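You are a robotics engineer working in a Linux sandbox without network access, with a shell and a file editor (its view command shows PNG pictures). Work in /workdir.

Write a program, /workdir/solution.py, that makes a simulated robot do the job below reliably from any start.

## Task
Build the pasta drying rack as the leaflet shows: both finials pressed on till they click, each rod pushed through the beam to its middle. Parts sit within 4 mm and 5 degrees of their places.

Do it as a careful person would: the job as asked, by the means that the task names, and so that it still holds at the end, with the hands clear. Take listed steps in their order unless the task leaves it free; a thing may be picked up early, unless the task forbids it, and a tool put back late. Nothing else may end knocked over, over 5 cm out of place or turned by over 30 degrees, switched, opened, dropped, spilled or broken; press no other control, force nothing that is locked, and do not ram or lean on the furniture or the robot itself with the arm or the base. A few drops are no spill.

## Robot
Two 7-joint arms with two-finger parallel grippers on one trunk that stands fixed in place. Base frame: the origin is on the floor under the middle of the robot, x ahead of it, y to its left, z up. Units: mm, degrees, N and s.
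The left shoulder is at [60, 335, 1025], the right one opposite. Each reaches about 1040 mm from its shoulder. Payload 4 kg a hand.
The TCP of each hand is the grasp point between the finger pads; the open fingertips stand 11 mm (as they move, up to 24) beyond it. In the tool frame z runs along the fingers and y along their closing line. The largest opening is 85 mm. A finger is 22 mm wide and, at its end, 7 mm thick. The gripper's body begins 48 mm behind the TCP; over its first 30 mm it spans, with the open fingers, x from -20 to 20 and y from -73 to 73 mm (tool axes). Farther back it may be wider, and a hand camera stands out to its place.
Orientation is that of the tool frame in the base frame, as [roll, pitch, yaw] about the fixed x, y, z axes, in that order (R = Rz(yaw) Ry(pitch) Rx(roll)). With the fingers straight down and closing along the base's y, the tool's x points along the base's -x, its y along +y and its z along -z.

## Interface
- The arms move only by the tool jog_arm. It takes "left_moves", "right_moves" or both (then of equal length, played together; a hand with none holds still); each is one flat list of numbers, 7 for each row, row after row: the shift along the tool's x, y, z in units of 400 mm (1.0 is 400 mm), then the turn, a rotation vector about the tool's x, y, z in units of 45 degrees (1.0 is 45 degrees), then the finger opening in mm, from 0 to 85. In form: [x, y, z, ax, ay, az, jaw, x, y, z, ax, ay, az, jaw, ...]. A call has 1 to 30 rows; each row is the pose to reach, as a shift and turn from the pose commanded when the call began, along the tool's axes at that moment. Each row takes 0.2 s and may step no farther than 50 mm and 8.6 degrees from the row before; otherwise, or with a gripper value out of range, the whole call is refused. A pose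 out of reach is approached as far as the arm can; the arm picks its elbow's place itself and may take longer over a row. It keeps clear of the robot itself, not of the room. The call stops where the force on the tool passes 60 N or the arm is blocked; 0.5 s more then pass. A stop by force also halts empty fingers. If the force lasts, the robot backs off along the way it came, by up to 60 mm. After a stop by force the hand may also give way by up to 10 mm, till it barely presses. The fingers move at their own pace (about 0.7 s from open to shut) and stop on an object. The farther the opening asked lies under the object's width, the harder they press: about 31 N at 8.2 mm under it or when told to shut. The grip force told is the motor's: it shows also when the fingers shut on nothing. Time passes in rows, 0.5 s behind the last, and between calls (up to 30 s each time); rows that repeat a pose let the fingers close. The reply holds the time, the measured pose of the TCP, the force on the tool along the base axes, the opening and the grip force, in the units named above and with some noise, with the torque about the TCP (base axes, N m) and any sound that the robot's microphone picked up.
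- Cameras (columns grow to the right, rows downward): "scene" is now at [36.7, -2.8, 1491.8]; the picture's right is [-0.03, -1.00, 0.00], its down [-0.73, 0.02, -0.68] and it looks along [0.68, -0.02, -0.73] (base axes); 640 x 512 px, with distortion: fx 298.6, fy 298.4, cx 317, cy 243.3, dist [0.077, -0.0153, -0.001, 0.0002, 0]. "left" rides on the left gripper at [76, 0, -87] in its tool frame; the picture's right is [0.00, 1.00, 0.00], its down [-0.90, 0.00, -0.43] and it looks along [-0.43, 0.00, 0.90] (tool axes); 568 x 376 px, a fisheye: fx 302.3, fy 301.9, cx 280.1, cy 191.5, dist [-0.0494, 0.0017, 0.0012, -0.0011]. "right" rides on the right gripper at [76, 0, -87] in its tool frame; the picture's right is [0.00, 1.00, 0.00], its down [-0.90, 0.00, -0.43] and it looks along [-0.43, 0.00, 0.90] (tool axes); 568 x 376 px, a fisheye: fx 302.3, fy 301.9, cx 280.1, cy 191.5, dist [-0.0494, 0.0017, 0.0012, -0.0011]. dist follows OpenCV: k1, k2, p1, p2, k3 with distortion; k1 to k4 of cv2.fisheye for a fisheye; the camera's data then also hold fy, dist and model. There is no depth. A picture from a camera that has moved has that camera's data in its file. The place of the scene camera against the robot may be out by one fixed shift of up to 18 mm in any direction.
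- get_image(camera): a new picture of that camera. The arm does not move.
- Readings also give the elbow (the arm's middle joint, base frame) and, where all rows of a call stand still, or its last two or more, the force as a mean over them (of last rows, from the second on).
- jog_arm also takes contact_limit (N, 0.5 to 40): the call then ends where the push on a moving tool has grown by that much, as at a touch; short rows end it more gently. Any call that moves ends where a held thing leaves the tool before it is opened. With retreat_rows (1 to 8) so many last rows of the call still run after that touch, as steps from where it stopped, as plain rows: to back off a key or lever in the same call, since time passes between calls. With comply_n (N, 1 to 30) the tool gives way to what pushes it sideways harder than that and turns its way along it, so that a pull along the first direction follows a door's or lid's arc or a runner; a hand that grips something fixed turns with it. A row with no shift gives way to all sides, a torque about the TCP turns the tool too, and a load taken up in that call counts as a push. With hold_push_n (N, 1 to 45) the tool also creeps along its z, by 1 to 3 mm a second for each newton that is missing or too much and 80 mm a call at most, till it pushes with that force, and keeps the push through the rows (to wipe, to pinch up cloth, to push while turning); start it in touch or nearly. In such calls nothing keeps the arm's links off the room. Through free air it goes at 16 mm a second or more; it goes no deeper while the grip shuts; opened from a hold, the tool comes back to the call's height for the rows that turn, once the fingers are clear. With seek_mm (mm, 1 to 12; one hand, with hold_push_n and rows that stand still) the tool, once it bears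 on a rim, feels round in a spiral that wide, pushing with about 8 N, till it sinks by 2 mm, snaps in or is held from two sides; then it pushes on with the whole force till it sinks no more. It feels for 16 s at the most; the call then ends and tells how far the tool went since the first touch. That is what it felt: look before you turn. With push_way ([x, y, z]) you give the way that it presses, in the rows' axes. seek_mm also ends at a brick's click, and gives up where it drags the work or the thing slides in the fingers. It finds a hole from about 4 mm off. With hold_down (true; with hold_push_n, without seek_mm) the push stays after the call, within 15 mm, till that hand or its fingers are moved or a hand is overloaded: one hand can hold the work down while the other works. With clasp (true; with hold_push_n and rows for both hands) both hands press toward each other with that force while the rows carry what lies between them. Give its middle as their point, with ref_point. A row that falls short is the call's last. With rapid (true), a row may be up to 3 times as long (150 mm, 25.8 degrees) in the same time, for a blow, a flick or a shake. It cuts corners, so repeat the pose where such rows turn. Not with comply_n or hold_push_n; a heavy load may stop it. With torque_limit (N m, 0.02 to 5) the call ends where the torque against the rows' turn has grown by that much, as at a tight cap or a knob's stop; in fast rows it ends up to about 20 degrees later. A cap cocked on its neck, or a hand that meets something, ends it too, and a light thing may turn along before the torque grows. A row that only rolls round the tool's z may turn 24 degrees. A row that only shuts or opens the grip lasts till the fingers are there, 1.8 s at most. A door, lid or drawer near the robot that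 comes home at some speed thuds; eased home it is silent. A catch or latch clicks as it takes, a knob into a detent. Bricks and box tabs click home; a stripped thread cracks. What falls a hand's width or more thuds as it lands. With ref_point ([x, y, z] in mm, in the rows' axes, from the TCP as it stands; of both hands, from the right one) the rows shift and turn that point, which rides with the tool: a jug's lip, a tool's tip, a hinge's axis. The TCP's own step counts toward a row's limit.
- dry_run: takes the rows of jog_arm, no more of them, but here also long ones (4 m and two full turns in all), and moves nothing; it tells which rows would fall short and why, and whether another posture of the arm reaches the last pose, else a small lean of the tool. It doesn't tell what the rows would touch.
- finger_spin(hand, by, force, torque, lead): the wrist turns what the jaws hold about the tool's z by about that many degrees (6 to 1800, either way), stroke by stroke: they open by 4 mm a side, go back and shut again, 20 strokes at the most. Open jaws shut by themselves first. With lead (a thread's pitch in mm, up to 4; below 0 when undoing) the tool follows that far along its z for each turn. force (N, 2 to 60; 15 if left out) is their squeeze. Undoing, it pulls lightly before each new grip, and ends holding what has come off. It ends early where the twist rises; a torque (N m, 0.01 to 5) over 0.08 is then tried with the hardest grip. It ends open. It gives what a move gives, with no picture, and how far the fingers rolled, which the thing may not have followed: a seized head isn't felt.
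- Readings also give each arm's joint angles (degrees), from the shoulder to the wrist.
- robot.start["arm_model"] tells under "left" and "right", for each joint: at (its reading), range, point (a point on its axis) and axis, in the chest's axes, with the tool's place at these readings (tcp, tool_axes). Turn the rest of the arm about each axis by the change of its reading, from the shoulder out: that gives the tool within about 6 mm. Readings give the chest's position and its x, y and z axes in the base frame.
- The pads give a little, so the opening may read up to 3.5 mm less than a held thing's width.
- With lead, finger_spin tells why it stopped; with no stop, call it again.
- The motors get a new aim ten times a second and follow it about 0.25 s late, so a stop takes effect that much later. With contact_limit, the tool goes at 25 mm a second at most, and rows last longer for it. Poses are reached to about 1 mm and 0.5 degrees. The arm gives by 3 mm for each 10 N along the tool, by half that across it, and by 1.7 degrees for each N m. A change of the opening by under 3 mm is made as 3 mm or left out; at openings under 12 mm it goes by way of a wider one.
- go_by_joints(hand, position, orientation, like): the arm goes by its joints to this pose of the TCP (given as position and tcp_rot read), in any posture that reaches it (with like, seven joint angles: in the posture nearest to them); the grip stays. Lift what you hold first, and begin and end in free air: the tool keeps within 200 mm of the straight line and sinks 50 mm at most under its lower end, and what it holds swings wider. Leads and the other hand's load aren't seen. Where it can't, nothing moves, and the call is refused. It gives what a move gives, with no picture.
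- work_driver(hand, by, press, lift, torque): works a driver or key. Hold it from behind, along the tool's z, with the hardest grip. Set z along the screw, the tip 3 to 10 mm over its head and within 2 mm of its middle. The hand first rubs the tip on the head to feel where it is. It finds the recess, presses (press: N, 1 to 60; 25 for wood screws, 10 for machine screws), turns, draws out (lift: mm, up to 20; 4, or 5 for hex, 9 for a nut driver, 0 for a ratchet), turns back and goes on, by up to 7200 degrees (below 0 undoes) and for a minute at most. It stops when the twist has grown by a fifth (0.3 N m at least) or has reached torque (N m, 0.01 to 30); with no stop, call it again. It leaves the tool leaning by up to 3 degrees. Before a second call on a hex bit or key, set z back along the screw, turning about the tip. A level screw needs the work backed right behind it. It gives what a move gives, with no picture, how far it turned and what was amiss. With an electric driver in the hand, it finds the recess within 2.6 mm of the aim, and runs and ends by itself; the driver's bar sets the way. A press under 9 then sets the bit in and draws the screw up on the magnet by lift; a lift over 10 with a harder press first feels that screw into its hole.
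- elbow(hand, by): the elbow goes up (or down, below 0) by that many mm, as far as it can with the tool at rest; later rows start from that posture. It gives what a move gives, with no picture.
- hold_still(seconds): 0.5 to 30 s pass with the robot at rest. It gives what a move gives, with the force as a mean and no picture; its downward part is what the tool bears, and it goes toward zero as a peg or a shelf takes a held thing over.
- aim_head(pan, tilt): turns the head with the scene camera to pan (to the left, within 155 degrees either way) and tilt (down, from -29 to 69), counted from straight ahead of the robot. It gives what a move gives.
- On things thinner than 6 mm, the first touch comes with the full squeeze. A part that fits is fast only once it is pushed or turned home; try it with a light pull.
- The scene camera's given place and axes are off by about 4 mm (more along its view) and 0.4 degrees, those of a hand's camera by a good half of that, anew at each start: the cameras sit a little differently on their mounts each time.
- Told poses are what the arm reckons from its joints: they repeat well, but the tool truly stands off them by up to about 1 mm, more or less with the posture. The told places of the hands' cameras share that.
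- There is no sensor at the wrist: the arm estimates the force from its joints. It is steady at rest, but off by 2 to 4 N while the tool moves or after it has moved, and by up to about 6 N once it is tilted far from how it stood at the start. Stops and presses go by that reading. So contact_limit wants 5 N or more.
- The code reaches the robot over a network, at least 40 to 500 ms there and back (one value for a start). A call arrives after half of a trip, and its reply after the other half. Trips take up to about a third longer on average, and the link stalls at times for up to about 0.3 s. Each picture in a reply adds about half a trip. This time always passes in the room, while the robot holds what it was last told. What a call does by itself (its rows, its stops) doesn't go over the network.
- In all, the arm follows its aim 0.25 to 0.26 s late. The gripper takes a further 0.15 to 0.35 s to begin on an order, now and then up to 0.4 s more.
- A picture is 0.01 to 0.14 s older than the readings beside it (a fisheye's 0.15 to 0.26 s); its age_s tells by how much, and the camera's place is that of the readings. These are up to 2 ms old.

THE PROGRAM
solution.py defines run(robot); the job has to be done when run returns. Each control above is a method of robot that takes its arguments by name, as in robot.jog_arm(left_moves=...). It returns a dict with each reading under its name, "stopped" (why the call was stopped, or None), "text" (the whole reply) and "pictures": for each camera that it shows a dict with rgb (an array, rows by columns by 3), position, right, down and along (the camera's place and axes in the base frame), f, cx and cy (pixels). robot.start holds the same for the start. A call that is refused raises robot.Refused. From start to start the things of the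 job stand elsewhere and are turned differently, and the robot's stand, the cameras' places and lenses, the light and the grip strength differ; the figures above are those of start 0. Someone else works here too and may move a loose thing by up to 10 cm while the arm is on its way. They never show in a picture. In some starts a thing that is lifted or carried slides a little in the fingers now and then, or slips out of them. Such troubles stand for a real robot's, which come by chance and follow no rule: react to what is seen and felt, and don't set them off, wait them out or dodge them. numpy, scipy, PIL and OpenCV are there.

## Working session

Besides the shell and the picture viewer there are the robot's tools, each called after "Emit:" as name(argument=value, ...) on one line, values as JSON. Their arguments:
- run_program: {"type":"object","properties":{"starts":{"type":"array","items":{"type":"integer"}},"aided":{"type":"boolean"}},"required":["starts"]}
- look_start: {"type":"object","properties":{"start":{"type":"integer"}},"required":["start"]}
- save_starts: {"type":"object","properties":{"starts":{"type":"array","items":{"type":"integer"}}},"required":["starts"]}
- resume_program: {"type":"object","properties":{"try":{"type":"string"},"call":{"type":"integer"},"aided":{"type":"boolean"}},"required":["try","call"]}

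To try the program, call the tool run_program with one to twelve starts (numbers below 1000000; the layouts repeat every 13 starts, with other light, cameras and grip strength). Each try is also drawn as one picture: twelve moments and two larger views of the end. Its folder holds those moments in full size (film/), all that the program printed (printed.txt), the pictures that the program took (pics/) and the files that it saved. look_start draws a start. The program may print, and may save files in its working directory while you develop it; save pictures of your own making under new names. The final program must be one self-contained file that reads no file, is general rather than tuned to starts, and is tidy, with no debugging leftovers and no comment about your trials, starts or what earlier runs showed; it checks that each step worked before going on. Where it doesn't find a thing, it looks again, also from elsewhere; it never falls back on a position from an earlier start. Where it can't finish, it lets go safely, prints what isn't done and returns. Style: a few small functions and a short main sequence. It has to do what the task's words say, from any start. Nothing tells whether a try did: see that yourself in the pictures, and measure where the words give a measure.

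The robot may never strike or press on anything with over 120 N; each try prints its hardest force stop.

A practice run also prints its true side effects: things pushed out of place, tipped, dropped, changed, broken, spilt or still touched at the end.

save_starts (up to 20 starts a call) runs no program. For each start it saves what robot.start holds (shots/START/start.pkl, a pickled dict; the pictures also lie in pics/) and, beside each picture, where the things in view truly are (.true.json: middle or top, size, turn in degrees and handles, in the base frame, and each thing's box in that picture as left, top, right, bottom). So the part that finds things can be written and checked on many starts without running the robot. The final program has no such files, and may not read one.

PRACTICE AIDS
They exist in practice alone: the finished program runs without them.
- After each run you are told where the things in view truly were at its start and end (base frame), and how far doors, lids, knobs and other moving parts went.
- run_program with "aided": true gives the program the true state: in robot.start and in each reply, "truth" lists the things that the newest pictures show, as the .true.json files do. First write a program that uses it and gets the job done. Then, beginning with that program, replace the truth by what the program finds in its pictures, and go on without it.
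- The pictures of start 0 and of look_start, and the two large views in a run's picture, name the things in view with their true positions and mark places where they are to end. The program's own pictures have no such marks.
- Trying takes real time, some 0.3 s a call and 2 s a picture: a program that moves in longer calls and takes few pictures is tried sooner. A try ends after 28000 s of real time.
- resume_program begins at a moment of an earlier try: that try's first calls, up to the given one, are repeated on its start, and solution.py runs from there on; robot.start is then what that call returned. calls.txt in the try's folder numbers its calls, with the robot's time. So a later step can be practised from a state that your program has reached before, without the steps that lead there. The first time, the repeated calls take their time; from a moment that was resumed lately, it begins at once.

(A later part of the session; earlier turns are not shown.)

```bash
cd /workdir; md5sum solution.py runs/046_start129/solution.py; python - <<'EOF'
import numpy as np
# per start: the two finial middles (they mark the beam's line), then the eight rod middles, from the end truth
D={121:[(836,109),(752,-179),(826,76),(817,44),(806,13),(798,-19),(788,-50),(779,-81),(771,-114),(762,-145)],
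122:[(839,35),(822,-264),(834,-32),(839,0),(835,-65),(830,-98),(828,-131),(827,-164),(826,-197),(825,-230)],
123:[(803,82),(740,-212),(797,47),(788,15),(775,-49),(782,-17),(768,-82),(760,-114),(753,-146),(747,-178)],
124:[(811,-3),(848,-301),(819,-70),(815,-37),(823,-103),(826,-136),(830,-168),(834,-201),(838,-234),(842,-266)],
125:[(801,157),(857,-137),(806,123),(815,91),(821,58),(826,26),(831,-7),(841,-39),(847,-71),(852,-104)],
126:[(742,154),(842,-129),(754,122),(764,91),(776,60),(787,29),(798,-3),(819,-65),(807,-34),(829,-96)],
127:[(817,80),(741,-210),(786,-49),(802,15),(792,-16),(808,47),(774,-80),(768,-112),(758,-144),(749,-176)],
128:[(760,189),(820,-105),(767,156),(774,123),(780,90),(788,59),(793,26),(799,-7),(807,-39),(813,-71)],
129:[(334,712),(572,529),(361,691),(387,671),(412,649),(439,630),(465,610),(491,590),(519,571),(546,552)],
130:[(786,68),(801,-232),(786,33),(790,1),(790,-33),(793,-65),(795,-98),(796,-131),(797,-164),(798,-197)],
131:[(845,100),(768,-190),(836,67),(827,35),(818,3),(812,-29),(803,-61),(795,-94),(785,-124),(776,-156)],
132:[(800,160),(772,-139),(797,125),(794,93),(791,60),(788,27),(784,-6),(781,-39),(780,-71),(775,-104)]}
for s,p in D.items():
    p=np.array(p,float); m=p[:2].mean(0); a=(p[0]-p[1])/np.linalg.norm(p[0]-p[1]); n=np.array([a[1],-a[0]])
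    y=(p[2:]-m)@a; o=np.argsort(-y); x=((p[2:]-m)@n)[o]
    print(s,'across',np.round(x,1),'max %.1f'%abs(x).max(),'| along max %.1f'%abs(y[o]-33*np.arange(3.5,-4,-1)).max())
EOF
head -3 runs/046_start129/calls.txt; awk '{print $4}' runs/046_start129/calls.txt | sort | uniq -c; grep -h -v "^[0-9]* [0-9.]* s [a-z_]*$" runs/046_*/calls.txt | sort | uniq -c | sort -rn | head
```

```text
e06340361e564cfeeadd047cce1378f7  solution.py
e06340361e564cfeeadd047cce1378f7  runs/046_start129/solution.py
121 across [-0.4 -0.  -1.9 -0.6 -1.6 -1.5  0.   0.1] max 1.9 | along max 1.1
122 across [ 2.  -1.2  1.7 -1.4 -1.6 -0.7  0.2  1.1] max 2.0 | along max 0.7
123 across [ 1.5 -0.6  0.2  0.1  0.1 -1.  -1.1 -0.3] max 1.5 | along max 0.9
124 across [-0.2 -0.3 -0.4 -1.5 -1.5 -1.6 -1.7 -1.6] max 1.7 | along max 0.8
125 across [-1.5  1.4  1.1  0.  -1.2  2.6  2.5  1.3] max 2.6 | along max 0.9
126 across [ 0.7 -0.2  0.7  0.8  0.5 -1.3 -0.4 -1.3] max 1.3 | along max 0.9
127 across [-0.3  2.   0.2  2.7 -1.   1.3 -0.3 -0.9] max 2.7 | along max 1.2
128 across [ 0.3  0.5 -0.2  1.4 -0.3 -1.   0.5 -0.1] max 1.4 | along max 0.8
129 across [-0.2 -0.2 -2.4 -1.  -1.  -1.   1.   2.4] max 2.4 | along max 0.8
130 across [-1.7  0.6 -1.   0.3  0.7  0.  -0.6 -1.2] max 1.7 | along max 0.6
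131 across [-0.2 -0.7 -1.2  1.2  0.7  1.5 -0.5 -1. ] max 1.5 | along max 0.8
132 across [ 0.3  0.3  0.4  0.5 -0.5 -0.4  1.6 -0.3] max 1.6 | along max 0.8
1 1.4 s aim_head
2 2.5 s hold_still
3 2.6 s get_image
      1 aim_head
    143 get_image
    206 go_by_joints
    143 hold_still
    324 jog_arm
```

View /workdir/runs/046_start129/film.png

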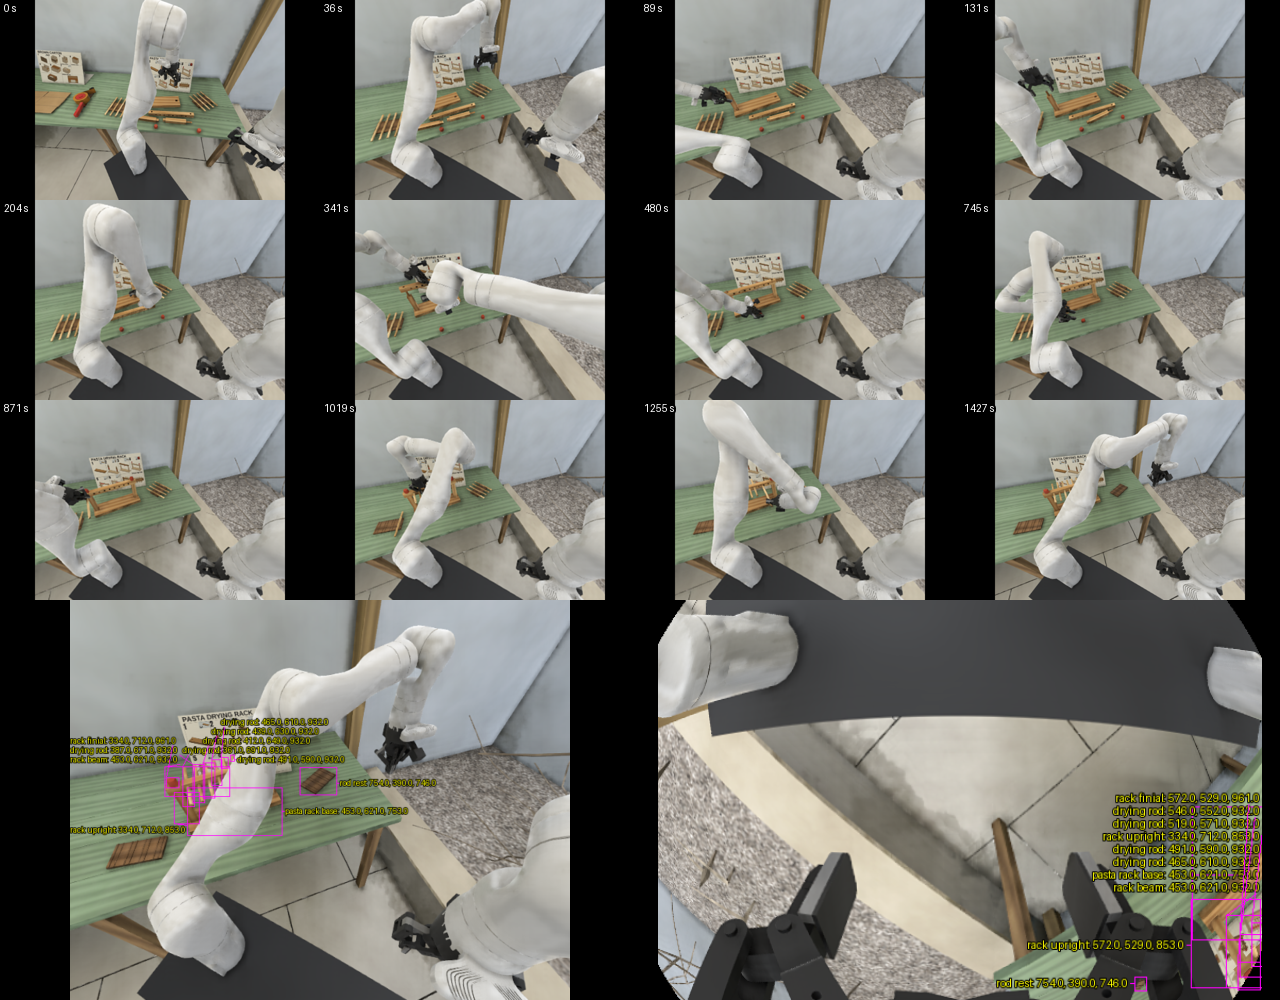

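```bash
cd /workdir; for d in runs/042_start*; do [ -f $d/log.txt ] && echo "$(basename $d) snaps $(grep -c "heard.*snap\|HEARD.*snap" $d/log.txt) pops $(grep -c "heard.*pop\|HEARD.*pop" $d/log.txt) extra presses $(grep -c '> press_home' $d/log.txt)"; done; head -c $(stat -c %s solution.py) runs/042_start105/solution.py | cmp - solution.py && echo "logged run 042 = final code + logging"; cat runs/046_*/printed.txt | sort | uniq -c; grep -n "#" solution.py | grep -iv -e "-----" | cut -c1-150; md5sum solution.py
```

```text
042_start105 snaps 2 pops 0 extra presses 1
042_start106 snaps 2 pops 0 extra presses 0
042_start107 snaps 2 pops 0 extra presses 0
042_start108 snaps 2 pops 0 extra presses 0
042_start110 snaps 2 pops 0 extra presses 0
042_start111 snaps 2 pops 0 extra presses 0
042_start112 snaps 2 pops 0 extra presses 0
042_start113 snaps 2 pops 0 extra presses 0
042_start114 snaps 2 pops 0 extra presses 0
042_start115 snaps 2 pops 0 extra presses 0
042_start116 snaps 2 pops 0 extra presses 0
logged run 042 = final code + logging
     12 The rack is built.
      2 Trouble: the finial is not where it was
      1 Trouble: the left arm finds no way
      8 Trouble: the left hand has lost its part
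      1 Trouble: the left hand was held up: None
      6 Trouble: the right hand has lost its part
89:BULGE = np.array([0, 0, 0, 18, 18, 8])  # how far the upper arm stands out to one side at these steps
369:#
370:# lying: the pose in which it lies on the table, its length along x.  lead: the axis along which the hand leans.
371:# flips, turns: the turns that leave it the same, to take it up and to seat it.  spins: other ways the hand may face.
372:# grips: (place along lead, lean of the hand, cost).  way, gap: how and from how far it goes into its seat.
373:# off: how far the hand stands off before that.
406:# How else a part may lie once it has fallen; and what may be mistaken for it, with the move that takes it there.
417:# The leaflet's steps in order, each with its seat in the base's frame (x away from the robot, y along the base).
723:# In the table's frame: the ends of the tree's near branches and of the post beside the robot; the places to look at.
730:TABLE_FACE = 15.0  # what the table's front face adds to its top as the head sees it, though not from above
1024:    elif short_of_home(part.kind, arm.held):  # seen from above, a rod's height is known better from how it was taken
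1184:# Where to try in turn when a part meets the rim of its seat: so far off along the pads, and across them.
e06340361e564cfeeadd047cce1378f7  solution.py
```

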